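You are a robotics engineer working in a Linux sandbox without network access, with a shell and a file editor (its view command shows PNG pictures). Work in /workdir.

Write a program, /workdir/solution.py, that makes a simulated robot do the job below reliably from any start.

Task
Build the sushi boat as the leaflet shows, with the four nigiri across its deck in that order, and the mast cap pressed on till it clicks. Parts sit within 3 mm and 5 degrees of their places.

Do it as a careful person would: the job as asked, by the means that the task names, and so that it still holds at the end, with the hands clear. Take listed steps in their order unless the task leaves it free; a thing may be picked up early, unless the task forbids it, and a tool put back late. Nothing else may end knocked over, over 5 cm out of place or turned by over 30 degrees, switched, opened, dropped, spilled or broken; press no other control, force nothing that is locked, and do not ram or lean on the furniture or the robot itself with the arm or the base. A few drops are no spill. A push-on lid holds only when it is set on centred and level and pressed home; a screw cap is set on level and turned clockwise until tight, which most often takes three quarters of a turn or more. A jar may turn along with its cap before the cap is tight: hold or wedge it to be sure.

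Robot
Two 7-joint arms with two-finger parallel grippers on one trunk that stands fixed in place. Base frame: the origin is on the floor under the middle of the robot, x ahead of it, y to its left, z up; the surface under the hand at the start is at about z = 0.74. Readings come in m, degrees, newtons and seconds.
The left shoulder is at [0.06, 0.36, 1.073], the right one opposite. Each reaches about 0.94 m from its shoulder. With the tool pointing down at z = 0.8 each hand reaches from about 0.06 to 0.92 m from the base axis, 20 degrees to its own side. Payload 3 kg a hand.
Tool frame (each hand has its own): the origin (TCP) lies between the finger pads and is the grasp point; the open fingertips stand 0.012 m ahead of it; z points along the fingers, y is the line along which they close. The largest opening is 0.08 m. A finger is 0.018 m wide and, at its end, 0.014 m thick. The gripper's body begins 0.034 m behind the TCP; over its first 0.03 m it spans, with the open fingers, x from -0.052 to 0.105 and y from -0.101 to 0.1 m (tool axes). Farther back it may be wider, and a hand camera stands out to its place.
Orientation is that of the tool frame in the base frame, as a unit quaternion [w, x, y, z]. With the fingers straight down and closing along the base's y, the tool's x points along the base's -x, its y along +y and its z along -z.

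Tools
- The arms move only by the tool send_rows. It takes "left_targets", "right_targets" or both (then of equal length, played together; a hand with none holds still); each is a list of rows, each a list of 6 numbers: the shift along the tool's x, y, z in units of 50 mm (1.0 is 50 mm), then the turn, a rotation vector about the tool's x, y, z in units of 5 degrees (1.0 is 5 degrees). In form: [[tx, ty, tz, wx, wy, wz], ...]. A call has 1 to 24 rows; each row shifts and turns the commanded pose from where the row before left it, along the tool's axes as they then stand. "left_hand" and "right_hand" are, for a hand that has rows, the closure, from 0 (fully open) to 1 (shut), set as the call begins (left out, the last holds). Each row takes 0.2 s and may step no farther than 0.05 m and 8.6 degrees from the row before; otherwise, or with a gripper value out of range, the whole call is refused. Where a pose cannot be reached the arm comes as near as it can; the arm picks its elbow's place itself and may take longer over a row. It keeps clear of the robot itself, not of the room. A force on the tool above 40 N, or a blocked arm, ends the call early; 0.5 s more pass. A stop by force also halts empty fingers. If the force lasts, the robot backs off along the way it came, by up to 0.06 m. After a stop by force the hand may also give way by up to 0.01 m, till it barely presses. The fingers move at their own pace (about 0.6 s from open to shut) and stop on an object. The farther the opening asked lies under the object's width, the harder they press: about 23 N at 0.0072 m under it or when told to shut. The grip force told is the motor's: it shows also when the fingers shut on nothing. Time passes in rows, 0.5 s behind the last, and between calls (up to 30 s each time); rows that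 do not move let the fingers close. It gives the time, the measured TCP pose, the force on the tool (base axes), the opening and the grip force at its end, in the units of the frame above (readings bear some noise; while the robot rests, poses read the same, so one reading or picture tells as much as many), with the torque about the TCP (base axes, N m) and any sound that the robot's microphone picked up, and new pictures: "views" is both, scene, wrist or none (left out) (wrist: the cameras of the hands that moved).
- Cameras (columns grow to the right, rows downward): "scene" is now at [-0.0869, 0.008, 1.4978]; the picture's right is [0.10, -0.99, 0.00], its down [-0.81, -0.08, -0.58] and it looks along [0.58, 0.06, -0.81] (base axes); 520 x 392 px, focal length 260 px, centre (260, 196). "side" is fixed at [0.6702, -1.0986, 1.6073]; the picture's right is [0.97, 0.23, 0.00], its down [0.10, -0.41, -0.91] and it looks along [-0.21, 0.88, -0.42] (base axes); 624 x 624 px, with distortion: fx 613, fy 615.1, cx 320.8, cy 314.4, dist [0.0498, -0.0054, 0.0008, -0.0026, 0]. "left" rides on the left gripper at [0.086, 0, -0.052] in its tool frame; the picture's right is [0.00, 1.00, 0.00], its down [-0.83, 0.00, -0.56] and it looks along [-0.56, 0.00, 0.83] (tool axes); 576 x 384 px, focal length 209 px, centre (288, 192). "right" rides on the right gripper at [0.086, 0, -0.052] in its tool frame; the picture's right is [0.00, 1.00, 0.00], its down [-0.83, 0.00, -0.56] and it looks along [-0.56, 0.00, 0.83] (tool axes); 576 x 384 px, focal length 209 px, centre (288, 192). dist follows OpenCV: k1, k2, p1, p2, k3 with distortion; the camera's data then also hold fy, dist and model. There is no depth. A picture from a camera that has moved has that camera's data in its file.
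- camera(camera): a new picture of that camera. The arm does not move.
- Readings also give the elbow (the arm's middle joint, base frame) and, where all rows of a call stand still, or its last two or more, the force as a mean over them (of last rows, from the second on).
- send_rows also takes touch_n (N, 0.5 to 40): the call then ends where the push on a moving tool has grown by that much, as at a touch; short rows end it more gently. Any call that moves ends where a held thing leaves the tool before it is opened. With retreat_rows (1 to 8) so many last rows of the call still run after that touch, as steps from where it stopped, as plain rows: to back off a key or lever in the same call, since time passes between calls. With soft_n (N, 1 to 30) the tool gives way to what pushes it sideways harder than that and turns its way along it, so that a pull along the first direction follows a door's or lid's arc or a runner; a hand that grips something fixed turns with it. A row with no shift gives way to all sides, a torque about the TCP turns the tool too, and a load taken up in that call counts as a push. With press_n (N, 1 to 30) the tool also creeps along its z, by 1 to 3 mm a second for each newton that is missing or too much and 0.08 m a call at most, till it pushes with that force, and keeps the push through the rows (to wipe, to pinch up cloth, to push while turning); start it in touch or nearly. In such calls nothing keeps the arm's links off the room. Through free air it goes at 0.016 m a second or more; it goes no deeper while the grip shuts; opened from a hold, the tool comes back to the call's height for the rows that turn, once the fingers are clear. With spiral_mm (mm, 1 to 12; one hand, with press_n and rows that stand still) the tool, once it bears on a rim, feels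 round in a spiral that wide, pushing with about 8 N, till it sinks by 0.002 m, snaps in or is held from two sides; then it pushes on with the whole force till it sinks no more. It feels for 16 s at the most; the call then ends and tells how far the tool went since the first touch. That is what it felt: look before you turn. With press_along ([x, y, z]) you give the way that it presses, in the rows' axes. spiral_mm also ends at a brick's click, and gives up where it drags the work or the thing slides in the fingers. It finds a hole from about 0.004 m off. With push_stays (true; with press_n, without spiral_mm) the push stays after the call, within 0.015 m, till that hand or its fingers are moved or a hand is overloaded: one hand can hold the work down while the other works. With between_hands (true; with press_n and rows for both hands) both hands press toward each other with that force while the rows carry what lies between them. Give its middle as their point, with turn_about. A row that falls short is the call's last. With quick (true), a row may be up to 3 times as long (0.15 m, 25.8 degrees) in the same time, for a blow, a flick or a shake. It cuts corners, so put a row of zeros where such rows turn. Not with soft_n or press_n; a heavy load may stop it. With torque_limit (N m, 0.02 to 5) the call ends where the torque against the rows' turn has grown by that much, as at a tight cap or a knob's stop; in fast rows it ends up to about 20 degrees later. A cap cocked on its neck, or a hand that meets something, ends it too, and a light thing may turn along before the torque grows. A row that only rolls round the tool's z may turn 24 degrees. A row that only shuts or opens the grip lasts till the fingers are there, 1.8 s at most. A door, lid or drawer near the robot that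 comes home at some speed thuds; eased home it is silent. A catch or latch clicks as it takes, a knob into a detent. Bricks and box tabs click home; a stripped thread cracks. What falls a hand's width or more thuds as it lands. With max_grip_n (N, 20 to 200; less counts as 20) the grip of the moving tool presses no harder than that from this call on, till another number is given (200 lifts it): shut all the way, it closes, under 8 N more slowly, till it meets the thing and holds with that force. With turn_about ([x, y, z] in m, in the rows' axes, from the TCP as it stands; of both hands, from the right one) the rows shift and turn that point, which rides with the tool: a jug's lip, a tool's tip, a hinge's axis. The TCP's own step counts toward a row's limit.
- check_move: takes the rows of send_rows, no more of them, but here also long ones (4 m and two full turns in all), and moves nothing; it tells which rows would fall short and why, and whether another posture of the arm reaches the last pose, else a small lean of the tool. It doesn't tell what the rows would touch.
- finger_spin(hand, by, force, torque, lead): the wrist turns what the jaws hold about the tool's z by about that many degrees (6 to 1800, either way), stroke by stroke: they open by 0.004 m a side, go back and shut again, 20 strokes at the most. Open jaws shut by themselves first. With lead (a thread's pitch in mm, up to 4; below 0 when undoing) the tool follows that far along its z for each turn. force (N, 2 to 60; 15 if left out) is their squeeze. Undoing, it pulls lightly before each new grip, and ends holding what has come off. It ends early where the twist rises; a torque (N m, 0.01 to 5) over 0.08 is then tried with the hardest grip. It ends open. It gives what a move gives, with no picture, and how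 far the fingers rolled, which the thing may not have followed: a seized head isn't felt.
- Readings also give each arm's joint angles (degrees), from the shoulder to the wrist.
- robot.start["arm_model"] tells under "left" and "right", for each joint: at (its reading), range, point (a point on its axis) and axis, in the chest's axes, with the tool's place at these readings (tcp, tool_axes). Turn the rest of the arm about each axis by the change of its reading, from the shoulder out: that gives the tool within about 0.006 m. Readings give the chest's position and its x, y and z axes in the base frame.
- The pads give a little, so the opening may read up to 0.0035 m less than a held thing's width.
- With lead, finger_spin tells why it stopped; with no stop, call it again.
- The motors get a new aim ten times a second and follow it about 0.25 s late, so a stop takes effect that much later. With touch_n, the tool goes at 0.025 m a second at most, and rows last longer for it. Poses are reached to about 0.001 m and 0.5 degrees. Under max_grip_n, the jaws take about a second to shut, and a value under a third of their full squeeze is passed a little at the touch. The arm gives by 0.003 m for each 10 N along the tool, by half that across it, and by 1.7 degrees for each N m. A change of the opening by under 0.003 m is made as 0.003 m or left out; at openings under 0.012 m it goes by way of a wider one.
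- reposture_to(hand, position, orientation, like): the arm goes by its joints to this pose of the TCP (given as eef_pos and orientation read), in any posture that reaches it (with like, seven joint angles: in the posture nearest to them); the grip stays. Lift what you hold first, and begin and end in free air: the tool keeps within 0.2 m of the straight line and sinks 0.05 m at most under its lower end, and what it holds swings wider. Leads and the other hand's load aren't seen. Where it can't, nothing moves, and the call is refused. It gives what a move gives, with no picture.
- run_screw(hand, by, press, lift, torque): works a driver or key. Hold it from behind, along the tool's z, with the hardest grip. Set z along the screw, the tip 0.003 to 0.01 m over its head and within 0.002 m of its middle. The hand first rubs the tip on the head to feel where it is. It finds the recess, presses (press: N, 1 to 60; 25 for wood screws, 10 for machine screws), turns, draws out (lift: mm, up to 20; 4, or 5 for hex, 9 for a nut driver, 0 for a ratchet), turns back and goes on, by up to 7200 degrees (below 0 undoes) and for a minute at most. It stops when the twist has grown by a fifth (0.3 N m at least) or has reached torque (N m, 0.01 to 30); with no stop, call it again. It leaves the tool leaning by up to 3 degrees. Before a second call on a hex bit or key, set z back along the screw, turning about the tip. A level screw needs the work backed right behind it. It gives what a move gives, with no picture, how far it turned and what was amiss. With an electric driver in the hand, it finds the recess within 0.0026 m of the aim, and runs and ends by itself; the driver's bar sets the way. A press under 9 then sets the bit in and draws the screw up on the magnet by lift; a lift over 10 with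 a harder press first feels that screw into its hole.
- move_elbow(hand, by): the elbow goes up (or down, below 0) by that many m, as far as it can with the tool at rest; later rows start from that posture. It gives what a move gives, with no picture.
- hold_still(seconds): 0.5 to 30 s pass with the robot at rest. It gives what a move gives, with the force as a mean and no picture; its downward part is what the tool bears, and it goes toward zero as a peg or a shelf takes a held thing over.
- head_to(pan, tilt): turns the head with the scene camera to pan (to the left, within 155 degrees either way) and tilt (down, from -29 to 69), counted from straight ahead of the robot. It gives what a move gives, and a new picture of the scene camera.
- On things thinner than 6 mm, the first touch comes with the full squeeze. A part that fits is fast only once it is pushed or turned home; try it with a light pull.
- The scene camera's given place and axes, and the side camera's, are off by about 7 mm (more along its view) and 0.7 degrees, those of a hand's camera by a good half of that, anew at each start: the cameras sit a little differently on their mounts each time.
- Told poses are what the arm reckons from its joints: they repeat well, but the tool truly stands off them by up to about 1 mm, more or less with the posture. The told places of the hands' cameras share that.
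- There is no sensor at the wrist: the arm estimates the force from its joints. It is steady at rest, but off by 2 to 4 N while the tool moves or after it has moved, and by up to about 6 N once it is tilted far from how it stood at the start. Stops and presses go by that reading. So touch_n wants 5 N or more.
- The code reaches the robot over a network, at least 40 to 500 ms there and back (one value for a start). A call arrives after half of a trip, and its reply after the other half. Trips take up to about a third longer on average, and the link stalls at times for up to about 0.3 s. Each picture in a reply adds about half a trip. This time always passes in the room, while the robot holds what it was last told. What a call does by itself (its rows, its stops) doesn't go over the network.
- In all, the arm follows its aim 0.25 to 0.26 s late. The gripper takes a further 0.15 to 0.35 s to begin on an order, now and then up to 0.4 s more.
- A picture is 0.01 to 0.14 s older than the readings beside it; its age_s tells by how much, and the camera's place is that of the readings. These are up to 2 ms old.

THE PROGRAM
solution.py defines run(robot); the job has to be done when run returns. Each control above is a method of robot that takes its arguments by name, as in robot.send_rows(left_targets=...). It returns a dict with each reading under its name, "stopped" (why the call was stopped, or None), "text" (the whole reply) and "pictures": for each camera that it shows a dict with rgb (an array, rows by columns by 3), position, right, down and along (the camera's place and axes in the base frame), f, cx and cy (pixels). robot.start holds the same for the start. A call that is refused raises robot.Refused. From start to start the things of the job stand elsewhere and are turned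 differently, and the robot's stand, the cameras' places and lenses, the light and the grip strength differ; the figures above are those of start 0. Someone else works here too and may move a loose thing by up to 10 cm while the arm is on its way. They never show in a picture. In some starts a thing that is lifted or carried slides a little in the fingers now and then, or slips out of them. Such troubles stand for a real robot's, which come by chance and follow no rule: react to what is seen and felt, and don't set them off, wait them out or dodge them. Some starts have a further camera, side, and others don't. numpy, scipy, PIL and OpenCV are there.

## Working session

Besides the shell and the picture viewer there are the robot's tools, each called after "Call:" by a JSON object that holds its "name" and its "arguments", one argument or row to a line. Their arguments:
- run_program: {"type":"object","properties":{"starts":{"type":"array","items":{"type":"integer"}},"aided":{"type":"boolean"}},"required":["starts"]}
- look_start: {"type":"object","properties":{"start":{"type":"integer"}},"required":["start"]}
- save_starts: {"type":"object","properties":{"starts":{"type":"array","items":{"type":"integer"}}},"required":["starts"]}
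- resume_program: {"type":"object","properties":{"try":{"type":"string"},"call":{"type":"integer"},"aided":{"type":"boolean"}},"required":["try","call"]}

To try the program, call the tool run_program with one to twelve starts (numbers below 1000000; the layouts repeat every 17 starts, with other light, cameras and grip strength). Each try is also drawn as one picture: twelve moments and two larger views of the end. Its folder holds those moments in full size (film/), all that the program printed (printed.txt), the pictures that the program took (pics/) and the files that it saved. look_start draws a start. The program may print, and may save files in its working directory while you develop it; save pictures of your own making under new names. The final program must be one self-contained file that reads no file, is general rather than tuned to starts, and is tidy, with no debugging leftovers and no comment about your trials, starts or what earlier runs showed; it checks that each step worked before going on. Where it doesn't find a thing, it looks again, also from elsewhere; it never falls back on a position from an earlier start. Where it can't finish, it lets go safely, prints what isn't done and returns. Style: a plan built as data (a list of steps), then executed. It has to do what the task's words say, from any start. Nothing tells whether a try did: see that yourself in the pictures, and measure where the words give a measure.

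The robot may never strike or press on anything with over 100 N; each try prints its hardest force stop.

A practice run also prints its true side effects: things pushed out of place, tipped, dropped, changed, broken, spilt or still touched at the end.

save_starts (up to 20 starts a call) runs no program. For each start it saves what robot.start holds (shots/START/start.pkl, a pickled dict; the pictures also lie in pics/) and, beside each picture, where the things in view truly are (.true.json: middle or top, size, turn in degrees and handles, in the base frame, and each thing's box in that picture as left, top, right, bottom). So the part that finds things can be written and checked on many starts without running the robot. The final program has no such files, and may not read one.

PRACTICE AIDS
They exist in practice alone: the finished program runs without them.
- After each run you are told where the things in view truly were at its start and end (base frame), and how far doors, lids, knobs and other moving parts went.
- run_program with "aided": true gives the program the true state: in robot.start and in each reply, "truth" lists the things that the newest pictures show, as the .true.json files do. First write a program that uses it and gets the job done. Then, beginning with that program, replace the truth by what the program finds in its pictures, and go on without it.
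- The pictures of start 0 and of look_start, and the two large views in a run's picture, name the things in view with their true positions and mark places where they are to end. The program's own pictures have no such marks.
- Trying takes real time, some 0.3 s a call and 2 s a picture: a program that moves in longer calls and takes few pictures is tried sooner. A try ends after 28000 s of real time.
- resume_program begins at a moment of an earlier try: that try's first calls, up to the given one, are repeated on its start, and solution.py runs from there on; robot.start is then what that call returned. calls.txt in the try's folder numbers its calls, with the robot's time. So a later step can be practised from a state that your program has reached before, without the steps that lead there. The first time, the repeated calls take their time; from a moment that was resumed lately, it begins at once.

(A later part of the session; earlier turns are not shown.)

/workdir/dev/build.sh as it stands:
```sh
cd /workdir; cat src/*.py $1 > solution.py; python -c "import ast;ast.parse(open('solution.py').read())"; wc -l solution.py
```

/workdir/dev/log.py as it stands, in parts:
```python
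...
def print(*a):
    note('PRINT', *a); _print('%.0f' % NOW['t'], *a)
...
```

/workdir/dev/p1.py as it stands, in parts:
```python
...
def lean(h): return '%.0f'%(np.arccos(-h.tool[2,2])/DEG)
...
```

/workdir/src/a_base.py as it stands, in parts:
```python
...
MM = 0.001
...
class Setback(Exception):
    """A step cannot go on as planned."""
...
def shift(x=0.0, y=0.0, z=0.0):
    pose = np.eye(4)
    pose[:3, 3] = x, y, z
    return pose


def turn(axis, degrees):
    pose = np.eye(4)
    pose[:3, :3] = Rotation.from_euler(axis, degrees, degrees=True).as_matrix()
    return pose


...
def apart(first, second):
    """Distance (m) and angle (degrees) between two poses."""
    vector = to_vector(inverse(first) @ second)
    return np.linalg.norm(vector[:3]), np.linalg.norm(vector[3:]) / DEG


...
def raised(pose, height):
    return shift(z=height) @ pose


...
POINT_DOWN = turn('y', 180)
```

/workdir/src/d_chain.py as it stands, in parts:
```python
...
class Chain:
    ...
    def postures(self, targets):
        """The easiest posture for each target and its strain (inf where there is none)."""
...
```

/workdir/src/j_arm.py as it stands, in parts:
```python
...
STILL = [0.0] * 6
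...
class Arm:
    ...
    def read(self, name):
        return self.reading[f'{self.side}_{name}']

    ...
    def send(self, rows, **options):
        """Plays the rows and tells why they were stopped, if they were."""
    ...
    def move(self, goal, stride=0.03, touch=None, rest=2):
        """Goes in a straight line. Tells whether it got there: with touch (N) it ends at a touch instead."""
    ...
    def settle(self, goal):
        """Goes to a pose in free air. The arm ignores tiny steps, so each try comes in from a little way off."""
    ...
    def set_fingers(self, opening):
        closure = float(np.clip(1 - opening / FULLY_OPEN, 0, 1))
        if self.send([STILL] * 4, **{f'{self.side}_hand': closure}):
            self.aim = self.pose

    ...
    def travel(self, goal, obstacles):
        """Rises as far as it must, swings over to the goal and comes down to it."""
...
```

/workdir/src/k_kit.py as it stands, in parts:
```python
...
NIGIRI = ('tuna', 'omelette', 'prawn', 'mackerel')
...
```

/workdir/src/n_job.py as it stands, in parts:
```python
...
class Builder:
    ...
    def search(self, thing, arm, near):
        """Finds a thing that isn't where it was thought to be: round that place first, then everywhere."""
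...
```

```bash
cd /workdir && head -42 runs/007_start2/printed.txt | cut -c1-130; echo ...; head -36 runs/008_start2/printed.txt | cut -c1-150; echo; cat runs/010_start2/printed.txt | head -22 | cut -c1-150; tail -32 runs/010_start2/solution.py
```

```text
rep left [0.4  0.45 1.  ] [ 0.1  0.4 -0.1  0.1 -0.1 -0. ] [ 1. -0. -1.  0. -0. -0.  0.] None 1.6
===== deck
rep right [ 0.458 -0.165  0.93 ] [ 0.4 -0.2  0.   0.   0.   0.1] [-7. -0.  7.  0.  1. -0. -1.] None 3.3
move right [ 0.458  -0.1653  0.8165] [-0.1 -0.2 -0.2] 0.11 F [0.9, 0.3, -0.6] gap 0.0799 0.1 None 4.9 
move right [ 0.458  -0.1653  0.8165] [-0.1 -0.2 -0.1] 0.0 F [1.0, 0.3, -0.7] gap 0.0295 0.1 None 7.3 
move right [ 0.458  -0.1653  0.7665] [-0.1  0.2  0.1] 0.0 F [0.7, -1.2, 0.0] gap 0.0295 0.1 None 8.8 
move right [ 0.458  -0.1653  0.7665] [-0.2  0.2  0.1] 0.0 F [1.0, -1.0, 0.3] gap 0.0076 45.0 None 11.4 
move right [ 0.458  -0.1653  0.8265] [-0.2 -0.5  0.7] 0.34 F [0.3, -0.5, -1.2] gap 0.0076 45.1 None 13.3 
move right [ 0.458  -0.1653  0.93  ] [-0.1 -0.5 -0.3] 0.26 F [0.8, -0.3, -1.8] gap 0.0076 45.1 None 14.7 
rep right [ 0.605 -0.029  0.93 ] [ 0.   0.3  0.3  0.1  0.1 -0. ] [-0.  0.  0. -0. -0.  0.  0.] None 16.6
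move right [ 0.6051 -0.0292  0.8352] [-0.1 -0.3 -0.3] 0.2 F [1.3, -0.5, -1.7] gap 0.0076 45.1 None 18.2 
move right [ 0.6051 -0.0292  0.7992] [ 0.2 -0.4  7.2] 0.16 F [-0.8, 0.2, 3.1] gap 0.0076 44.8 stopped in row 8 (right hand): the f
time_s: 20.7
left_eef_pos: [0.4, 0.4499, 0.9999]
left_orientation: [0.0, 0.0, 1.0, 0.0]
left_contact_force: [-0.4, 1.5, -0.8]
left_moment: [-0.22, -0.03, -0.08]
left_finger_gap: 0.0799
left_finger_force: 0.1
left_joint angles: [-14.1, -29.7, -0.7, 159.3, -0.5, 50.4, -14.4]
left_elbow: [-0.022, 0.340
  rel to target [ 0.2 -0.4  1.2]
move right [ 0.6053 -0.0296  0.8064] [0. 0. 0.] 0.11 F [0.1, 0.9, 1.3] gap 0.0198 0.0 None 23.0 
move right [ 0.6053 -0.0296  0.8564] [-0.5 -0.1  0.3] 0.11 F [1.0, -0.1, -2.3] gap 0.0198 0.0 None 24.4 
===== rail0
move right [ 0.6053 -0.0296  0.93  ] [-0.7  0.2 -0.4] 0.2 F [-0.7, -1.3, -1.2] gap 0.0198 0.1 None 25.6 
rep right [ 0.376 -0.298  0.93 ] [-0.1 -0.4  0.1 -0.3 -0.2  0.4] [ 0. -0. -0.  0. -0. -0.  1.] None 28.1
move right [ 0.376  -0.298   0.8115] [-0.1 -0.2 -0.4] 0.34 F [0.7, 0.6, 0.5] gap 0.0198 0.1 None 29.7 
move right [ 0.376  -0.298   0.8115] [-0.1 -0.1 -0.3] 0.26 F [0.7, 0.7, 0.6] gap 0.0346 0.1 None 31.7 
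move right [ 0.376  -0.298   0.7615] [ 0.1  0.2 -0.1] 0.26 F [0.6, -0.9, 1.5] gap 0.0346 0.1 None 33.3 
move right [ 0.376  -0.298   0.7615] [0.1 0.2 0.1] 0.24 F [-0.1, -1.3, 0.7] gap 0.0112 45.2 None 35.8 
move right [ 0.376  -0.298   0.8215] [-0.6  0.1 -0.1] 0.24 F [0.4, 0.2, -0.4] gap 0.0112 45.1 None 37.6 
move right [ 0.376 -0.298  0.93 ] [-0.7 -0.1  0.3] 0.34 F [-0.1, -1.4, -1.4] gap 0.0112 44.9 None 38.9 
rep right [0.667 0.071 0.93 ] [ 0.4 -0.5 -0.2  0.4 -0.1  0.3] [-1. -0.  2.  0. -1. -1.  1.] None 43.3
move right [0.6667 0.0711 0.8422] [-0.3 -0.1 -0. ] 0.34 F [0.8, 0.4, 0.1] gap 0.0112 45.5 None 44.9 
move right [0.6667 0.0711 0.8062] [ 0.  -0.4 12.8] 0.34 F [0.4, -0.4, 0.5] gap 0.0112 45.0 stopped in row 7 (right hand): the forc
time_s: 47.1
left_eef_pos: [0.4001, 0.4501, 0.9999]
left_orientation: [0.0, 0.0, 1.0, 0.0]
left_contact_force: [-1.3, -0.4, -1.0]
left_moment: [0.01, -0.14, -0.09]
left_finger_gap: 0.0799
...
rep left [0.597 0.471 0.85 ] [ 0.2  0.1 -0.4  0.3  0.1 -0.1] [-0. -0.  0.  0.  1.  0. -0.] None 1.7
move left [0.597 0.471 0.804] [-0.3 -0.1 -0.4] 0.23 F [-0.4, 0.4, 0.3] gap 0.0799 0.1 None 3.1 
move left [0.597 0.471 0.804] [-0.4 -0.2 -0.2] 0.23 F [-0.5, 0.4, 0.3] gap 0.0698 0.0 None 5.1 
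move left [0.597 0.471 0.754] [-0.2  0.4 -0.2] 0.23 F [-1.1, 0.3, 0.6] gap 0.0698 0.1 None 6.5 
move left [0.597 0.471 0.754] [-0.2  0.4  0. ] 0.23 F [-1.0, 0.3, 0.7] gap 0.0536 16.6 None 9.9 
move left [0.597 0.471 0.766] [-0.1  0.8 -0.3] 0.23 F [-1.5, 0.6, -1.4] gap 0.0536 17.1 None 11.3 
move left [0.597 0.471 0.766] [-0.1  0.8 -0.4] 0.23 F [-1.5, 0.5, -1.5] gap 0.0536 17.1 None 16.2 
move left [0.597 0.471 0.749] [0.7 0.2 4.5] 0.23 F [-1.6, -0.9, 0.9] gap 0.0536 16.8 stopped in row 1 (left hand): the force on the tool changed by as
move left [0.5977 0.4712 0.7535] [-1.  -0.4  0. ] 0.0 F [-0.9, -0.7, 1.2] gap 0.0695 0.2 None 19.8 
move left [0.597 0.471 0.804] [-0.9 -0.7 -0.4] 0.36 F [-1.4, 1.0, -0.8] gap 0.0695 0.0 None 20.8 
move left [0.597 0.471 0.85 ] [-0.8 -0.4 -0.4] 0.36 F [-0.8, 0.8, -0.4] gap 0.0695 0.0 None 21.8 
rep left [0.597 0.471 0.85 ] [ 0.   0.   0.1 -0.4  0.  -0. ] [ 1.  0. -1. -0.  0.  0. -0.] None 22.7
move left [0.597 0.471 0.803] [ 0.   0.3 -0.1] 0.36 F [-0.2, 0.2, 0.1] gap 0.0695 0.0 None 24.1 
move left [0.597 0.471 0.803] [0.  0.3 0. ] 0.36 F [-0.2, 0.0, 0.1] gap 0.0695 0.0 None 25.7 
move left [0.597 0.471 0.753] [ 0.2  0.1 -0.1] 0.36 F [-0.5, -0.1, 0.5] gap 0.0695 0.0 None 27.1 
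move left [0.597 0.471 0.753] [0.1 0.6 0.1] 0.23 F [-0.9, -0.1, 0.0] gap 0.0536 16.1 None 30.5 
move left [0.597 0.471 0.765] [-0.4  0.6 -0.3] 0.23 F [-0.8, -0.1, -0.6] gap 0.0536 16.8 None 31.8 
move left [0.597 0.471 0.765] [-0.3  0.6 -0.3] 0.23 F [-0.8, -0.1, -0.7] gap 0.0536 16.3 None 36.8 
move left [0.597 0.471 0.748] [0.3 0.1 4.8] 0.23 F [-0.7, -0.9, 1.4] gap 0.0536 16.9 stopped in row 1 (left hand): the force on the tool changed by as
move left [0.5973 0.4711 0.7528] [ 0.  -0.1  0. ] 0.0 F [-0.7, -1.0, 1.5] gap 0.0695 0.0 None 40.3 
move left [0.597 0.471 0.803] [-0.8  0.   0.2] 0.32 F [-1.0, 1.0, -0.6] gap 0.0695 0.1 None 41.3 
move left [0.597 0.471 0.85 ] [-0.8 -0.5 -0.2] 0.32 F [-0.1, 1.2, -0.8] gap 0.0695 0.1 None 42.3 
rep left [0.597 0.471 0.85 ] [-0.3 -0.1  0.  -0.3  0.2 -0. ] [ 2.  0. -2. -0.  1.  0. -0.] None 43.2
move left [0.597 0.471 0.804] [-0.5 -0.5 -0.2] 0.32 F [-0.6, -0.2, -0.1] gap 0.0695 0.0 None 44.6 
move left [0.597 0.471 0.804] [-0.6 -0.5 -0.1] 0.32 F [-0.7, -0.4, -0.1] gap 0.0695 0.2 None 46.2 
move left [0.597 0.471 0.754] [-0.2 -0.4 -0.1] 0.32 F [-1.0, 0.5, -0.5] gap 0.0695 0.0 None 47.6 
move left [0.597 0.471 0.754] [-0.6 -0.1 -0.1] 0.16 F [-0.4, 0.0, -0.2] gap 0.0533 44.8 None 50.4 
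move left [0.597 0.471 0.766] [-0.1  0.1 -0.4] 0.16 F [-1.1, 0.7, -1.4] gap 0.0533 45.0 None 51.7 
move left [0.597 0.471 0.766] [-0.1  0.1 -0.4] 0.16 F [-1.1, 0.6, -1.4] gap 0.0533 45.3 None 56.7 
move left [0.597 0.471 0.749] [0.4 0.2 4.9] 0.19 F [-1.0, 1.4, 0.8] gap 0.0533 45.1 stopped in row 1 (left hand): the force on the tool changed by as 
move left [0.5974 0.4712 0.7539] [ 0.1 -0.1  0. ] 0.0 F [-1.0, 1.4, 1.0] gap 0.0702 0.1 None 60.1 
move left [0.597 0.471 0.804] [-1.  -0.5 -0.4] 0.16 F [-0.6, 0.4, -0.3] gap 0.0702 0.1 None 61.1 
move left [0.597 0.471 1.   ] [-1.1 -0.8 -0.4] 0.19 F [-0.8, -0.2, -0.9] gap 0.0702 0.1 None 62.7 
rep left [0.4  0.45 1.  ] [ 0.7  0.   0.4 -0.2 -0.2  0. ] [ 2. -0. -2.  0. -1. -0.  1.] None 64.5
move left [0.4  0.45 1.  ] [-0.3  0.  -0.4] 0.11 F [-0.8, -0.1, -0.1] gap 0.0702 0.1 None 65.7 
costs [1.  0.  0.  0.  0.9 0.  0.  0.  0.9 0.  0.  0.  0.9 0.  0.  0. ]

["right joints allow a turn about the tool's z of", 'chest position', 'chest axes', 'truth', 'pictures', 'arm_model']
[[-0.483 -0.875 -0.042  0.765]
 [-0.871  0.485 -0.076 -0.254]
 [ 0.087  0.    -0.996  0.754]
 [ 0.     0.     0.     1.   ]]
move right [ 0.6226 -0.2972  1.    ] [-0.3  0.2 -0.6] 0.23 F [0.5, -0.9, -0.5] gap 0.0346 0.0 None 148.3 
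rep right [ 0.765 -0.254  1.   ] [ 0.4 -0.4  0.  -0.1  0.2 -0.2] [ 0.  0. -1. -0.  0.  0. -0.] None 150.4
move right [ 0.7652 -0.2537  0.8038] [-0.1 -0.   0.1] 0.24 F [0.3, -0.3, 0.5] gap 0.0346 0.1 None 152.4 
move right [ 0.7652 -0.2537  0.8038] [-0.1 -0.   0.2] 0.24 F [0.2, -0.2, 0.6] gap 0.0396 0.0 None 154.4 
move right [ 0.7652 -0.2537  0.7538] [ 0.  -0.  -0.1] 0.24 F [0.8, -0.1, 0.9] gap 0.0396 0.1 None 156.0 
move right [ 0.7652 -0.2537  0.7538] [ 0.1 -0.   0.1] 0.24 F [0.7, -0.2, 0.8] gap 0.0176 21.5 None 159.7 
move right [ 0.7652 -0.2537  0.8138] [-0.1  0.2 -0.3] 0.24 F [0.9, -0.6, -0.1] gap 0.0176 22.3 None 161.5 
move right [ 0.7652 -0.2537  1.1   ] [-0.2  0.4 -1.2] 0.31 F [-0.3, -0.9, -0.8] gap 0.0176 22.5 None 163.8 
rep right [ 0.605 -0.094  1.1  ] [ 0.8  0.3  0.  -0.2 -0.   0. ] [-3. -0.  3.  0. -0. -1.  0.] None 169.1
move right [ 0.6053 -0.094   0.9937] [-0.3  0.1  0.1] 0.1 F [1.8, -0.8, 3.8] gap 0.0176 21.9 None 170.7 
move right [ 0.6053 -0.094   0.9787] [0.1 0.1 0.1] 0.1 F [1.8, -0.9, 2.4] gap 0.0176 21.7 None 172.1 
move right [ 0.6053 -0.094   0.9537] [ 0.3  0.6 11.2] 0.28 F [0.9, 0.0, 3.1] gap 0.0176 22.4 stopped in row 6 (right hand): the force on the tool chan
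   TEXT ["stopped in row 6 (right hand): the force on the tool changed by as much as was asked; the commanded pose now lies on the row's line, as far 
rel [ 0.3  0.6 -8.8]
move right [ 0.6056 -0.0934  0.9649] [0. 0. 0.] 0.0 F [1.0, 0.0, 2.7] gap 0.0403 0.1 None 176.2 
move right [ 0.6056 -0.0934  1.0249] [-1.  -1.2 -0.2] 0.19 F [1.1, -0.1, 2.0] gap 0.0403 0.0 None 177.7 
move right [ 0.6056 -0.0934  1.0249] [-0.9 -1.2 -0.3] 0.19 F [1.1, 0.0, 1.9] gap 0.0 16.1 None 181.0 
        if not s.rep(h,raised(T,max(0,lift-T[2,3]))): return False
        s.move(h,T,rest=2); return True
    def look(s,h,target,dist,yaw,elev,name,lift=None):
        if s.hop(h,s.vp(target,dist,yaw,elev),lift): return s.snap(h,name)
def TR(robot,name,k=0):
    return [t for t in robot.start['truth'] if t['name']==name][k]
def tail(r):
    print('   TEXT',[l for l in r['text'].split('\n') if not l.startswith(('left_','right_','chest','head','time','right joints','left joints'))], [k for k in r if not k.startswith(('left_','right_','chest','head'))])
def press(x,h,n,rows=8,**kw):
    r=x.last=x.r.send_rows(**{h+'_targets':[[0]*6]*rows},press_n=n,**kw); tail(r); x.cmd[h]=x.pose(h); print('press',n,r[h+'_eef_pos'],r[h+'_contact_force'],r.get(h+'_mean force'),r['time_s']); return r
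def run(robot):
    print(list(robot.start)[-6:])
    x=X(robot); h='right'
    C=shift(.765,-.254,.7493)@turn('z',241)@turn('y',85)@shift(z=-.0135)
    G=shift(z=0.0135)@turn('y',90)@turn('z',180)@shift(z=-0.0045)
    A=C@G; print(np.round(A,3))
    x.hop(h,raised(A,0.05),1.0); x.grip(h,0.04); x.snap(h,'cap_pre'); x.move(h,A,rest=2); x.snap(h,'cap_at'); x.grip(h,0,n=8,max_grip_n=25); x.snap(h,'cap_shut')
    x.move(h,raised(A,0.06),rest=2,step=0.02); x.snap(h,'cap_up')
    M=shift(0.6053,-0.0895,0.9602)
    ys=np.arange(0,360,15); Bs=[M@turn('z',y)@G for y in ys]
    q,c=x.ch[h].postures(Bs); 
    B=M@turn('z',90)@G
    assert x.hop(h,raised(B,0.02),1.10); x.snap(h,'cap_hover20'); x.move(h,raised(B,0.005),rest=2); x.snap(h,'cap_hover5')
    r=x.move(h,raised(B,-0.02),step=0.004,touch_n=5); tail(r); x.snap(h,'cap_down'); print('rel',(x.pose(h)-B)[:3,3]/MM)
    x.grip(h,0.04); x.snap(h,'cap_open'); x.move(h,raised(x.cmd[h],0.06),rest=2); x.snap(h,'cap_left')
    x.grip(h,0); P=tp(0.6053,-0.0895,0.9602+0.027+0.0123,90)
    x.hop(h,raised(P,0.02),1.10); x.snap(h,'press_pre')
    r=x.move(h,raised(P,-0.02),step=0.004,touch_n=5); tail(r); print('rel',(x.pose(h)-P)[:3,3]/MM)
    for n in (6,10,15,20,25,30):
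        press(x,h,n,rows=10); print('rel',(x.pose(h)-P)[:3,3]/MM)
    x.move(h,raised(x.cmd[h],0.06),rest=2); x.grip(h,0.08); x.snap(h,'press_done')
    for yw in (0,45): x.look(h,[0.6053,-0.0895,0.96],0.13,yw,40,'top%d'%yw,lift=1.07)
```

```bash
cd /workdir && for r in 006 009; do echo "== $r"; sed -n '/^def run/,$p' runs/${r}_start2/solution.py | cut -c1-220 | head -24; grep -v "^move\|^rep" runs/${r}_start2/printed.txt | cut -c1-160 | head -30; done
```

```text
== 006
def run(robot):
    x=X(robot)
    def C(n,k=0): return np.array(TR(robot,n,k)['centre'])
    H=C('boat hull'); H[2]=0.79
    for h,sg in (('left',1),('right',-1)):
        o='right' if h=='left' else 'left'
        x.rep(o,tp(0.35,-sg*0.55,1.08))
        x.rep(h,tp(0.5,sg*0.1,1.05))
        for dy,d,yaw,el in ((0,0.27,0,80),(0,0.25,0,50),(0.08*sg,0.22,-60*sg,60),(0.1*sg,0.22,-90*sg,70),(0,0.24,50*sg,65),(0.05*sg,0.24,-150*sg,70),
                            (-0.17,0.14,0,56),(-0.05,0.14,0,56),(0.07,0.14,0,56),(0.17,0.14,0,56),(-0.12,0.14,0,85),(0.15,0.14,0,85),(0.15*sg,0.16,-90*sg,45),(-0.1,0.17,0,35),(0.12,0.17,0,35)):
            x.look(h,H+[0,dy,0],d,yaw,el,f'hull_{dy}_{yaw}_{el}',lift=0.93)
        x.hop(h,tp(H[0]-0.01,H[1]+0.04,0.81),0.93)
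        for g in (0.08,0.05,0.025,0.0):
            x.grip(h,g); x.snap(h,f'finger_{g}')
        x.grip(h,0.08)
        if h=='left':
            for n in ('boat cabin','cabin roof','prawn nigiri','omelette nigiri'):
                y0=(TR(robot,n)['yaw']+45)%90-45
                for yaw,el,d in ((y0,45,0.14),(y0-90,45,0.14),(y0+90,60,0.13),(y0-45,35,0.16),(y0-180,70,0.13),(0,88,0.12)):
                    x.look(h,C(n),d,yaw,el,f'{n}_{yaw}_{el}',lift=0.88)
            L=C('sushi boat leaflet')
        else:
            for n,k,views in (('bamboo deck',0,((0,56,0.16),(0,85,0.16),(90,50,0.2),(40,45,0.18),(0,38,0.17))),
                              ('boat railing',0,((0,56,0.13),(0,85,0.13),(80,60,0.18),(-30,50,0.16))),
no ik
no ik
no ik
no ik
no ik
no ik
no ik
no ik
no ik
no ik
no ik
== 009
def run(robot):
    print(list(robot.start))
    x=X(robot); h='right'
    C=shift(.765,-.254,.7493)@turn('z',241)@turn('y',85)@shift(z=-.0135)
    G=shift(z=0.0135)@turn('y',90)@turn('z',180)@shift(z=-0.0045)
    A=C@G; print(np.round(A,3))
    x.hop(h,raised(A,0.05),1.0); x.grip(h,0.04); x.snap(h,'cap_pre'); x.move(h,A,rest=2); x.snap(h,'cap_at'); x.grip(h,0,n=8,max_grip_n=25); x.snap(h,'cap_shut')
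    x.move(h,raised(A,0.06),rest=2,step=0.02); x.snap(h,'cap_up')
    M=shift(0.6053,-0.0895,0.9602)
    ys=np.arange(0,360,15); Bs=[M@turn('z',y)@G for y in ys]
    q,c=x.ch[h].postures(Bs); 
    for y,qq,cc in zip(ys,q,c): print(y,np.round(qq/DEG),round(cc,2))
    B=Bs[int(np.argmin(c))]
    x.hop(h,raised(B,0.02),1.10); x.snap(h,'cap_hover20'); x.move(h,raised(B,0.005),rest=2); x.snap(h,'cap_hover5')
    r=x.move(h,raised(B,-0.02),step=0.004,touch_n=5); tail(r); x.snap(h,'cap_down'); print('rel',(x.pose(h)-B)[:3,3]/MM)
    x.grip(h,0.04); x.snap(h,'cap_open'); x.move(h,raised(x.cmd[h],0.06),rest=2); x.snap(h,'cap_left')
    x.grip(h,0); P=tp(0.6053,-0.0895,0.9602+0.027+0.0123,90)
    x.hop(h,raised(P,0.02),1.10); x.snap(h,'press_pre')
    r=x.move(h,raised(P,-0.02),step=0.004,touch_n=5); tail(r); print('rel',(x.pose(h)-P)[:3,3]/MM)
    for n in (6,10,15,20,25,30):
        press(x,h,n,rows=10); print('rel',(x.pose(h)-P)[:3,3]/MM)
    x.move(h,raised(x.cmd[h],0.06),rest=2); x.grip(h,0.08); x.snap(h,'press_done')
    for yw in (0,45): x.look(h,[0.6053,-0.0895,0.96],0.13,yw,40,'top%d'%yw,lift=1.07)
['stopped', 'text', 'time_s', 'left_eef_pos', 'left_orientation', 'left_contact_force', 'left_mean force', 'left_moment', 'left_finger_gap', 'left_finger_force'
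[[-0.483 -0.875 -0.042  0.765]
 [-0.871  0.485 -0.076 -0.254]
 [ 0.087  0.    -0.996  0.754]
 [ 0.     0.     0.     1.   ]]
0 [  44.   15.   -8.  137. -140.   66.  -16.] 0.66
15 [105.  95. -75. 145.  17. -29. -90.] inf
30 [  54.   29.  -30.  159.   -2.  -29. -166.] inf
45 [ 12.  14.   7. 139. 151.  65.  12.] 1.24
60 [ 10.  16.   4. 135. 130.  70.  21.] 0.52
75 [  6.  21.   4. 128. 111.  77.  28.] 0.38
90 [  4.  27.   3. 119.  95.  85.  34.] 0.27
105 [  3.  34.   3. 107.  81.  95.  39.] 0.2
120 [  3.  42.   3.  93.  71. 106.  43.] 0.15
135 [  5.  52.   2.  76.  63. 118.  46.] 0.12
150 [  7.  66.   3.  51.  59. 133.  52.] 0.11
165 [  -6.   95.  111.   29.  -25.  139. -205.] inf
180 [  9.  86.  21.  14.  31. 160.  53.] inf
195 [ 23.  73.  -4.  32.  11. 163.   6.] inf
210 [ 40.  73. -28.  38.   1. 160. -29.] inf
225 [ 42.  91. -53.  10.  -5. 164. -60.] inf
240 [ 48.  89. -45.  16. -20. 153. -66.] inf
255 [ 50.  83. -30.  25. -41. 140. -66.] inf
270 [ 48.  58.  -5.  65. -58. 125. -49.] 0.11
285 [ 51.  47.  -5.  85. -65. 111. -45.] 0.13
300 [ 52.  38.  -5. 100. -75.  99. -41.] 0.17
315 [ 51.  30.  -5. 113. -87.  89. -36.] 0.23
330 [  50.   24.   -5.  124. -102.   80.  -31.] 0.32
345 [  45.   19.   -4.  132. -120.   73.  -25.] 0.44
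refused it found no way there; nothing moved
```

```bash
cd /workdir && cat > dev/g1.py <<'EOF'

DBG = []
def run(robot):
    b = Builder(robot); arm = b.arms[0]; none = np.array([[5., 5, 5]])
    arm.travel(shift(0.45, 0.35, 1.1) @ POINT_DOWN, none)
    T = {t['name']: t for t in robot.start['truth']}
    b.arms[1].travel(b.arms[1].home, none)
    T.update({t['name']: t for t in robot.send_rows(left_targets=[STILL], views='both')['truth']})
    def rd():
        return '%.1f/%.1f' % (arm.opening / MM, arm.read('finger_force'))
    for k, name in enumerate(NIGIRI):
        t = T.get(name + ' nigiri')
        if not t or t.get('tilt', 0) > 3: continue
        c = np.array(t['centre'])
        tools = [shift(c[0], c[1], c[2] - 0.0128 + 0.0173) @ turn('z', t['yaw'] + a) @ POINT_DOWN for a in (0, 180)]
        tool = tools[int(np.argmin(arm.chain.postures(tools)[1]))]
        arm.set_fingers(0.076)
        arm.move(raised(arm.aim, max(0, 0.9 - arm.aim[2, 3]) + 0.002))
        try:
            arm.travel(raised(tool, 0.12), none); arm.settle(raised(tool, 0.03)); arm.move(tool, 0.004, touch=6)
        except Setback as e:
            print(name, e); continue
        mode = k % 2
        out = [name, 'wide' if mode == 0 else 'near']
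        for ask in np.arange(60.4, 55, -0.3):
            arm.set_fingers(0.076 if mode == 0 else (ask + 3.6) * MM)
            arm.set_fingers(ask * MM); a = rd(); arm.send([STILL] * 3); out.append('%.1f:%s,%s' % (ask, a, rd()))
            if arm.read('finger_force') > 7: break
        print(' '.join(out))
        arm.set_fingers(0.076); arm.move(raised(tool, 0.1))
EOF
bash dev/build.sh dev/g1.py
```

```text
2210 solution.py
```

Call:
{"name": "run_program", "arguments": {
  "starts": [84,2,58],
  "aided": true
}}

```text
start 84: the program ran to its end; ended at 402 s after 239 calls; force stops 0; side effects: sb tuna broken; sb mackerel broken; picture: runs/039_start84/film.png
truly, at the start (base frame, m): boat hull middle [0.66, 0.058, 0.782], turned -91.0 degrees; bamboo deck middle [0.507, 0.054, 0.754], turned -93.0 degrees; boat cabin middle [0.645, 0.353, 0.763], turned -103.0 degrees; cabin roof middle [0.656, 0.501, 0.756], turned 88.0 degrees; boat railing middle [0.78, -0.374, 0.752], turned -145.0 degrees; boat railing middle [0.455, -0.21, 0.752], turned 108.0 degrees; boat mast middle [0.625, -0.285, 0.834], turned -90.0 degrees; boat sail middle [0.71, -0.247, 0.809], turned -90.0 degrees; tuna nigiri middle [0.523, 0.423, 0.765], turned 35.0 degrees; omelette nigiri middle [0.781, 0.236, 0.753], turned 4.0 degrees; prawn nigiri middle [0.433, 0.315, 0.753], turned -14.0 degrees; mackerel nigiri middle [0.732, 0.394, 0.753], turned 81.0 degrees; mast cap middle [0.55, -0.321, 0.749], turned -48.0 degrees; sushi slate middle [0.516, 0.405, 0.746], turned -91.0 degrees
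truly, at the end (base frame, m): boat hull middle [0.66, 0.058, 0.782], turned -91.0 degrees; bamboo deck middle [0.507, 0.054, 0.754], turned -93.0 degrees; boat cabin middle [0.645, 0.353, 0.763], turned -103.0 degrees; cabin roof middle [0.656, 0.501, 0.756], turned 88.0 degrees; boat railing middle [0.78, -0.374, 0.752], turned -145.0 degrees; boat railing middle [0.455, -0.21, 0.752], turned 108.0 degrees; boat mast middle [0.625, -0.285, 0.834], turned -90.0 degrees; boat sail middle [0.71, -0.247, 0.809], turned -90.0 degrees; tuna nigiri middle [0.522, 0.423, 0.765], turned 35.0 degrees; omelette nigiri middle [0.781, 0.237, 0.753], turned 4.0 degrees; prawn nigiri middle [0.433, 0.315, 0.753], turned -14.0 degrees; mackerel nigiri middle [0.732, 0.393, 0.753], turned 81.0 degrees; mast cap middle [0.55, -0.321, 0.749], turned -48.0 degrees; sushi slate middle [0.516, 0.405, 0.746], turned -91.0 degrees; sushi boat leaflet middle [0.944, 0.154, 0.873], turned -96.0 degrees
tuna wide 60.4:60.0/0.3,60.0/0.0 60.1:60.0/0.0,60.0/0.2 59.8:60.0/0.0,60.0/0.0 59.5:59.4/1.1,59.6/1.6 59.2:57.6/3.0,57.6/3.4 58.9:59.2/2.7,59.2/2.0 58.6:58.8/2.4,58.8/2.9 58.3:57.2/4.2,57.2/3.8 58.0:57.4/3.8,57.4/3.6 57.7:58.0/2.0,58.0/2.1 57.4:57.6/3.2,57.6/2.4 57.1:57.6/3.2,57.4/3.3 56.8:57.2/4.0,57.2/3.7 56.5:57.2/3.3,57.2/4.1 56.2:56.4/5.9,56.4/5.7 55.9:56.8/5.4,56.8/5.1 55.6:55.6/0.0,55.6/0.0 55.3:55.6/0.1,55.6/0.1
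omelette near 60.4:60.6/0.1,60.6/0.0 60.1:60.0/1.5,60.0/1.5 59.8:60.0/1.0,60.0/0.3 59.5:60.0/0.2,60.0/0.1 59.2:59.6/2.3,59.6/1.9 58.9:59.0/1.8,59.2/2.0 58.6:57.4/3.3,57.4/3.5 58.3:57.2/4.1,57.2/3.5 58.0:57.2/3.6,57.2/3.8 57.7:58.0/1.8,58.0/2.4 57.4:57.2/4.8,57.2/4.8 57.1:56.6/4.9,56.8/5.3 56.8:57.4/2.5,57.6/3.5 56.5:56.4/5.8,56.4/5.2 56.2:55.6/8.5,55.6/8.1
prawn wide 60.4:60.8/0.0,60.8/0.0 60.1:60.0/0.3,60.0/0.5 59.8:60.0/0.0,60.0/0.4 59.5:60.8/0.0,60.8/0.1 59.2:57.6/3.1,57.6/3.1 58.9:59.2/2.3,59.2/2.0 58.6:58.8/1.9,58.8/2.1 58.3:57.2/3.6,57.2/3.6 58.0:57.2/3.8,57.2/4.3 57.7:57.4/3.8,57.4/3.4 57.4:57.2/3.8,57.2/3.6 57.1:57.2/4.2,57.2/3.5 56.8:56.6/5.4,56.6/5.4 56.5:56.0/7.8,56.0/7.5
mackerel near 60.4:60.0/0.3,60.0/0.1 60.1:60.0/0.0,60.0/0.0 59.8:60.0/0.0,60.0/0.2 59.5:59.2/1.5,59.4/1.2 59.2:57.6/2.5,57.6/2.8 58.9:59.2/2.3,59.2/2.5 58.6:57.6/2.9,57.6/3.2 58.3:57.4/3.5,57.4/3.2 58.0:57.2/3.6,57.2/4.4 57.7:57.8/2.6,58.0/2.4 57.4:56.8/4.6,56.8/4.3 57.1:57.6/2.7,57.6/3.2 56.8:57.4/3.7,57.4/3.1 56.5:56.6/5.2,56.6/5.3 56.2:55.8/0.1,55.8/0.0 55.9:55.8/0.0,55.8/0.0 55.6:55.8/0.1,55.8/0.0 55.3:55.2/1.0,55.2/0.8

start 2: the program ran to its end; ended at 311 s after 195 calls; force stops 0; side effects: sb tuna broken; sb omelette broken; sb hull is still touched; picture: runs/039_start2/film.png
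truly, at the start (base frame, m): boat hull middle [0.605, 0.024, 0.782], turned -90.0 degrees; bamboo deck middle [0.458, -0.065, 0.754], turned -90.0 degrees; boat cabin middle [0.571, 0.301, 0.763], turned 154.0 degrees; cabin roof middle [0.597, 0.471, 0.756], turned 114.0 degrees; boat railing middle [0.376, -0.298, 0.752], turned 92.0 degrees; boat railing middle [0.482, -0.296, 0.752], turned 82.0 degrees; boat mast middle [0.575, -0.335, 0.834], turned -90.0 degrees; boat sail middle [0.66, -0.297, 0.809], turned -90.0 degrees; tuna nigiri middle [0.641, 0.39, 0.753], turned 1.0 degrees; omelette nigiri middle [0.393, 0.44, 0.753], turned -70.0 degrees; prawn nigiri middle [0.393, 0.254, 0.753], turned 176.0 degrees; mackerel nigiri middle [0.664, 0.3, 0.753], turned -16.0 degrees; mast cap middle [0.765, -0.254, 0.749], turned 61.0 degrees; sushi slate middle [0.46, 0.3, 0.746], turned -90.0 degrees; sushi boat leaflet middle [0.897, 0.031, 0.873], turned -95.0 degrees
truly, at the end (base frame, m): boat hull middle [0.603, 0.025, 0.782], turned -91.0 degrees; bamboo deck middle [0.458, -0.065, 0.754], turned -90.0 degrees; boat cabin middle [0.571, 0.301, 0.763], turned 154.0 degrees; cabin roof middle [0.597, 0.471, 0.756], turned 114.0 degrees; boat railing middle [0.376, -0.298, 0.752], turned 92.0 degrees; boat railing middle [0.482, -0.296, 0.752], turned 82.0 degrees; boat mast middle [0.575, -0.335, 0.834], turned -90.0 degrees; boat sail middle [0.66, -0.297, 0.809], turned -90.0 degrees; tuna nigiri middle [0.641, 0.389, 0.753], turned 1.0 degrees; omelette nigiri middle [0.393, 0.44, 0.753], turned -70.0 degrees; prawn nigiri middle [0.393, 0.254, 0.753], turned 176.0 degrees; mackerel nigiri middle [0.664, 0.3, 0.753], turned -16.0 degrees; mast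 cap middle [0.765, -0.254, 0.749], turned 61.0 degrees; sushi slate middle [0.46, 0.3, 0.746], turned -90.0 degrees; sushi boat leaflet middle [0.897, 0.031, 0.873], turned -95.0 degrees
tuna wide 60.4:60.1/0.9,60.1/0.1 60.1:60.1/0.1,60.1/0.0 59.8:60.1/0.0,60.1/0.0 59.5:59.4/2.4,59.4/2.3 59.2:57.6/3.4,57.6/3.3 58.9:59.0/2.2,59.0/1.7 58.6:57.6/3.6,57.6/3.8 58.3:57.2/4.6,57.2/4.8 58.0:58.7/2.4,58.7/2.5 57.7:58.0/2.6,58.0/2.3 57.4:58.0/3.1,58.0/2.5 57.1:57.6/3.5,57.6/3.7 56.8:57.2/3.7,57.2/4.0 56.5:57.2/4.1,57.2/3.5 56.2:57.2/4.6,57.2/4.5 55.9:51.5/4.8,55.4/0.1 55.6:55.4/0.0,55.4/0.0 55.3:55.4/0.1,55.4/0.1
omelette near 60.4:60.5/0.0,60.5/0.0 60.1:60.5/0.1,60.5/0.1 59.8:59.8/2.1,59.8/2.2 59.5:60.1/0.8,60.1/0.8 59.2:59.4/2.2,59.4/2.6 58.9:59.0/3.1,59.0/2.5 58.6:57.6/3.6,57.6/3.8 58.3:57.2/4.7,56.9/4.5 58.0:58.7/2.5,58.7/2.5 57.7:58.0/2.3,58.0/2.7 57.4:58.0/3.0,58.0/3.0 57.1:57.6/3.6,57.6/4.3 56.8:57.2/3.3,57.2/3.6 56.5:57.2/4.1,57.2/3.6 56.2:57.2/4.1,57.2/4.1 55.9:49.0/12.9,55.8/0.0 55.6:55.8/0.1,55.8/0.1 55.3:55.8/0.0,55.8/0.0
prawn wide 60.4:60.8/0.1,60.8/0.1 60.1:59.8/1.4,59.8/1.2 59.8:60.1/0.1,60.1/0.0 59.5:60.1/0.1,60.1/0.1 59.2:59.4/1.0,59.4/1.1 58.9:57.6/3.2,57.6/3.1 58.6:59.0/2.0,59.0/1.7 58.3:58.3/1.8,58.3/2.4 58.0:57.2/4.2,57.2/4.3 57.7:58.0/3.1,58.0/2.8 57.4:57.2/4.4,57.2/4.8 57.1:58.0/2.9,58.0/3.0 56.8:57.6/3.9,57.6/3.3 56.5:57.6/3.5,57.6/4.3 56.2:57.2/3.9,57.2/3.9 55.9:56.2/7.4,56.2/7.4
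mackerel stopped in row 19 (left hand): the force on the tool changed by as much as was asked; the commanded pose now lies on the row's line, as far along as the tool got

start 58: the program ran to its end; ended at 408 s after 258 calls; force stops 0; side effects: sb tuna broken; picture: runs/039_start58/film.png
truly, at the start (base frame, m): boat hull middle [0.592, 0.037, 0.782], turned -95.0 degrees; bamboo deck middle [0.394, 0.028, 0.754], turned -89.0 degrees; boat cabin middle [0.712, 0.322, 0.763], turned 161.0 degrees; cabin roof middle [0.554, 0.405, 0.756], turned -81.0 degrees; boat railing middle [0.388, -0.2, 0.752], turned 94.0 degrees; boat railing middle [0.528, -0.424, 0.752], turned -133.0 degrees; boat mast middle [0.525, -0.335, 0.834], turned -90.0 degrees; boat sail middle [0.61, -0.297, 0.809], turned -90.0 degrees; tuna nigiri middle [0.579, 0.495, 0.753], turned -65.0 degrees; omelette nigiri middle [0.395, 0.384, 0.765], turned -79.0 degrees; prawn nigiri middle [0.401, 0.464, 0.753], turned 57.0 degrees; mackerel nigiri middle [0.356, 0.234, 0.753], turned -150.0 degrees; mast cap middle [0.57, -0.225, 0.749], turned 80.0 degrees; sushi slate middle [0.412, 0.299, 0.746], turned -79.0 degrees; sushi boat leaflet middle [0.848, 0.056, 0.873], turned -92.0 degrees
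truly, at the end (base frame, m): boat hull middle [0.592, 0.037, 0.782], turned -95.0 degrees; bamboo deck middle [0.394, 0.028, 0.754], turned -89.0 degrees; boat cabin middle [0.712, 0.322, 0.763], turned 161.0 degrees; cabin roof middle [0.554, 0.405, 0.756], turned -81.0 degrees; boat railing middle [0.388, -0.2, 0.752], turned 94.0 degrees; boat railing middle [0.528, -0.424, 0.752], turned -133.0 degrees; boat mast middle [0.525, -0.335, 0.834], turned -90.0 degrees; boat sail middle [0.61, -0.297, 0.809], turned -90.0 degrees; tuna nigiri middle [0.579, 0.495, 0.753], turned -65.0 degrees; omelette nigiri middle [0.401, 0.331, 0.765], turned -79.0 degrees; prawn nigiri middle [0.401, 0.464, 0.753], turned 57.0 degrees; mackerel nigiri middle [0.356, 0.234, 0.753], turned -150.0 degrees; mast cap middle [0.57, -0.225, 0.749], turned 80.0 degrees; sushi slate middle [0.412, 0.299, 0.746], turned -79.0 degrees
tuna wide 60.4:60.0/0.3,60.0/0.1 60.1:60.0/0.5,60.0/0.2 59.8:60.0/0.1,60.0/0.0 59.5:59.4/0.8,59.4/1.3 59.2:57.9/3.0,57.9/2.8 58.9:57.9/3.9,57.9/3.9 58.6:57.6/3.8,57.6/3.5 58.3:58.5/0.0,58.5/0.1 58.0:57.9/1.1,57.9/1.4 57.7:56.4/3.1,56.4/2.7 57.4:57.9/1.1,57.9/1.5 57.1:57.3/1.8,57.3/1.5 56.8:57.0/1.7,57.0/1.7 56.5:56.7/2.1,56.7/2.4 56.2:56.7/2.5,56.7/3.0 55.9:56.7/2.3,56.7/2.6 55.6:56.4/2.7,56.4/3.0 55.3:52.8/21.2,55.5/1.1
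omelette near 60.4:60.6/0.0,60.6/0.0 60.1:60.6/0.0,60.6/0.0 59.8:59.4/0.0,59.4/0.0 59.5:59.4/0.1,59.4/0.1 59.2:59.4/0.1,59.4/0.0 58.9:58.5/0.0,58.5/0.1 58.6:58.5/0.0,58.5/0.0 58.3:58.5/0.0,58.5/0.2 58.0:58.5/0.1,58.5/0.0 57.7:57.6/0.1,57.6/0.1 57.4:57.6/0.0,57.6/0.1 57.1:57.6/0.0,57.6/0.1 56.8:56.4/0.0,56.4/0.0 56.5:56.4/0.1,56.4/0.1 56.2:56.4/0.2,56.4/0.1 55.9:55.5/0.1,55.5/0.1 55.6:55.5/0.0,55.5/0.0 55.3:55.5/0.1,55.5/0.2
prawn wide 60.4:60.6/0.1,60.6/0.1 60.1:60.6/0.1,60.6/0.0 59.8:59.7/1.0,59.7/0.4 59.5:60.0/0.2,60.0/0.7 59.2:59.4/0.8,59.4/0.5 58.9:57.9/3.3,57.9/3.3 58.6:57.9/3.0,57.9/3.2 58.3:58.5/1.7,58.5/2.2 58.0:58.5/2.0,58.5/2.4 57.7:58.2/2.1,58.2/3.2 57.4:58.2/2.6,58.2/1.7 57.1:58.2/2.7,58.2/2.1 56.8:57.0/2.2,57.6/3.7 56.5:57.9/3.4,57.9/3.4 56.2:57.3/4.8,57.3/4.2 55.9:56.7/6.1,57.0/5.6 55.6:57.3/4.1,57.3/4.2 55.3:57.3/4.7,57.3/4.8
mackerel near 60.4:60.3/0.0,60.3/0.2 60.1:60.3/0.1,60.3/0.0 59.8:60.3/0.0,60.3/0.1 59.5:59.7/1.6,59.7/1.1 59.2:57.9/3.0,57.9/3.1 58.9:57.9/3.1,57.9/3.1 58.6:57.9/3.5,57.9/3.5 58.3:58.8/2.1,58.8/2.3 58.0:58.5/1.9,58.5/2.5 57.7:58.5/2.3,58.5/2.5 57.4:58.2/2.3,58.2/2.8 57.1:57.6/3.9,56.7/0.1 56.8:55.8/3.7,56.1/3.5 56.5:57.0/0.0,56.7/0.3 56.2:56.7/2.1,56.7/2.2 55.9:56.4/1.8,56.4/1.8 55.6:56.1/2.3,56.1/2.7 55.3:56.1/1.9,56.1/2.3
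```

```bash
cd /workdir && python - <<'EOF'
import re,glob
for f in sorted(glob.glob('runs/03[078]*/log.txt')):
    out=[]; 
    for l in open(f):
        t=float(l.split()[0])
        m=re.search(r'APPROACH ([a-z ]+) (left|right) \S+ w(\d+) open(\d+) lean(\d+)',l)
        if m: ap=m
        if 'shows' in l: ts=t
        m=re.search(r'spot .* (err\[.*?\]) yaw(\S+) tilt(\d+)',l)
        if m: sp=m
        m=re.search(r'squeezed (\S+)',l)
        if m and len(out)<8: out.append('%s%s%s %.0fs %s'%(ap[1][0],'' if ap[3]=='60' else 'S',('/L'+ap[5]) if int(ap[5])>5 else '',t-ts,m[1]))
    print(f[5:16],' | '.join(out))
EOF
```

```text
030_start36 t 20s 58.3/2.2 | o/L20 8s 59.0/2.4 | o/L30 5s 59.2/2.4 | p/L10 40s 54.8/2.4 | mS 8s 26.2/2.3 | m 12s 58.7/2.3
030_start37 t 7s 59.2/2.3 | o 13s 58.8/2.0 | p/L20 11s 57.8/4.2 | m 11s 57.8/3.7
030_start38 t 8s 55.0/11.5 | o 13s 54.3/11.4 | o/L10 21s 58.1/1.1 | p/L25 22s 58.6/2.1 | p 5s 58.0/2.5 | m 19s 59.2/2.1
030_start43 t 5s 57.9/2.8 | o 7s 59.5/2.0 | p 5s 57.9/3.0 | m 4s 57.9/2.8
030_start45 t/L10 4s 58.1/3.0 | o 5s 58.1/3.6 | p 4s 58.1/3.5 | m 4s 58.1/3.2
030_start46 t 10s 58.9/2.2 | oS/L13 7s 26.3/2.1 | o 12s 57.6/3.0 | p 9s 57.8/3.8 | m 10s 57.6/3.8
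037_start52 t 15s 59.2/2.4 | o 23s 58.2/2.6 | p/L30 5s 60.0/2.5 | m 27s 57.6/3.1
037_start55 t 12s 57.9/3.4 | o 5s 57.9/3.2 | p/L35 10s 58.9/2.6 | p 5s 57.9/2.9 | m 5s 57.9/3.5
037_start57 
037_start58 t 26s 58.2/1.7 | o/L30 11s 59.1/2.9 | p/L10 21s 58.5/2.2 | m/L20 5s 59.7/3.4
037_start59 t 5s 57.8/4.1 | o 11s 57.7/3.9 | pS/L40 4s 26.2/2.5 | p 13s 57.5/3.4 | m/L22 5s 57.7/3.8
037_start61 tS/L22 5s 26.8/2.5 | t 26s 58.8/1.7 | o 8s 60.0/2.1 | o/L10 23s 55.2/12.7 | p/L20 19s 59.0/1.7 | mS/L40 8s 26.8/1.8 | m 15s 59.6/2.2
037_start64 t 28s 57.8/1.8 | t/L25 30s 55.9/3.0 | t 23s 58.0/2.0
037_start66 t/L12 21s 58.9/2.2 | o 17s 58.9/2.4 | p/L20 5s 59.8/2.6 | m 27s 58.6/1.6
038_start56 t/L10 23s 58.6/2.4 | o 57s 57.6/2.3 | p/L25 24s 58.8/1.9 | p 38s 58.4/1.8 | m 8s 59.4/1.9
038_start57 tS 7s 26.5/2.1 | t 13s 58.8/2.0 | o/L24 38s 65.9/0.0 | oS/L37 8s 26.5/1.6 | o 8s 58.8/2.5 | p 4s 59.6/2.7 | m 11s 57.8/3.6
038_start58 t 7s 59.7/2.1 | o/L30 6s 60.0/2.5 | p 16s 56.7/2.6 | m/L20 12s 59.1/2.6
038_start64 t/L15 6s 59.2/1.1 | t/L45 15s 57.6/3.0 | t 4s 59.2/2.5 | o 14s 57.5/3.6 | o/L35 33s 57.0/2.8 | o 37s 54.7/2.7 | pS 4s 26.5/2.4 | p 37s 56.4/1.5
038_start68 tS/L20 4s 26.6/2.7 | t 8s 57.7/3.6 | oS/L37 7s 26.2/2.0 | o 11s 57.7/3.7 | p 27s 56.3/3.3 | m 7s 59.8/2.2
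038_start82 t/L10 22s 58.7/2.2 | o/L20 20s 54.2/10.8 | o/L20 31s 56.0/2.9 | p 6s 57.9/2.9 | mS/L21 5s 23.2/15.2 | m 5s 57.9/3.2
038_start84 t 26s 55.8/3.7 | o 11s 57.4/3.5 | p 43s 78.0/0.1 | p/L10 39s 72.0/0.0 | p/L10 40s 72.0/0.0 | p/L20 40s 72.0/0.1 | p/L20 40s 72.0/0.0 | p 40s 78.0/0.1
```

```bash
cd /workdir && cat > dev/g2.py <<'EOF'

DBG = []
def run(robot):
    b = Builder(robot); arm = b.arms[0]; none = np.array([[5., 5, 5]]); f = open('grip.txt', 'w')
    rng = np.random.default_rng(int(robot.start['left_eef_pos'][0] * 1e4))
    arm.travel(shift(0.45, 0.35, 1.1) @ POINT_DOWN, none)
    b.arms[1].travel(b.arms[1].home, none)
    T = {t['name']: t for t in robot.send_rows(left_targets=[STILL], views='both')['truth']}
    def rd():
        return '%.1f/%.1f' % (arm.opening / MM, arm.read('finger_force'))
    def place(t):
        c = np.array(t['centre'])
        tools = [shift(c[0], c[1], c[2] - 0.0128 + 0.0173) @ turn('z', t['yaw'] + a) @ POINT_DOWN for a in (0, 180)]
        return tools[int(np.argmin(arm.chain.postures(tools)[1]))]
    for k, name in enumerate(NIGIRI):
        t = T.get(name + ' nigiri')
        if not t or t.get('tilt', 0) > 3: continue
        arm.set_fingers(0.076)
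        arm.move(raised(arm.aim, max(0, 0.9 - arm.aim[2, 3]) + 0.002))
        try:
            for _ in range(2):
                tool = place(t); arm.travel(raised(tool, 0.12), none); arm.settle(raised(tool, 0.04))
                t = next(u for u in robot.send_rows(left_targets=[STILL], views='wrist')['truth'] if u['name'] == t['name'])
                if apart(place(t), tool)[0] < 0.003: break
                arm.move(raised(tool, 0.12))
            if not arm.move(tool, 0.004, touch=6): raise Setback('touch')
            for n in range(24):
                slow = (n // 3 + k) % 2; ask = (59.9, 59.4, 58.9)[n % 3]
                dy, yaw = rng.uniform(0, 1.5) * (-1) ** n, rng.uniform(0, 2) * (-1) ** n
                arm.send([STILL] * 2, left_hand=0.05, max_grip_n=200)
                arm.move(tool @ shift(y=dy * MM, z=-rng.uniform(0, 1) * MM) @ turn('z', yaw), rest=1)
                arm.send([STILL], left_hand=1 - ask / 80, max_grip_n=20 if slow else 200); r = [rd()]
                for _ in range(2):
                    arm.send([STILL]); r.append(rd())
                print(name, slow, ask, '%.1f %.1f' % (dy, yaw), *r, file=f)
        except Setback as e:
            print(name, str(e)[:30])
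        arm.set_fingers(0.076); arm.move(raised(arm.aim, 0.1))
    f.close()
EOF
bash dev/build.sh dev/g2.py
```

```text
2219 solution.py
```

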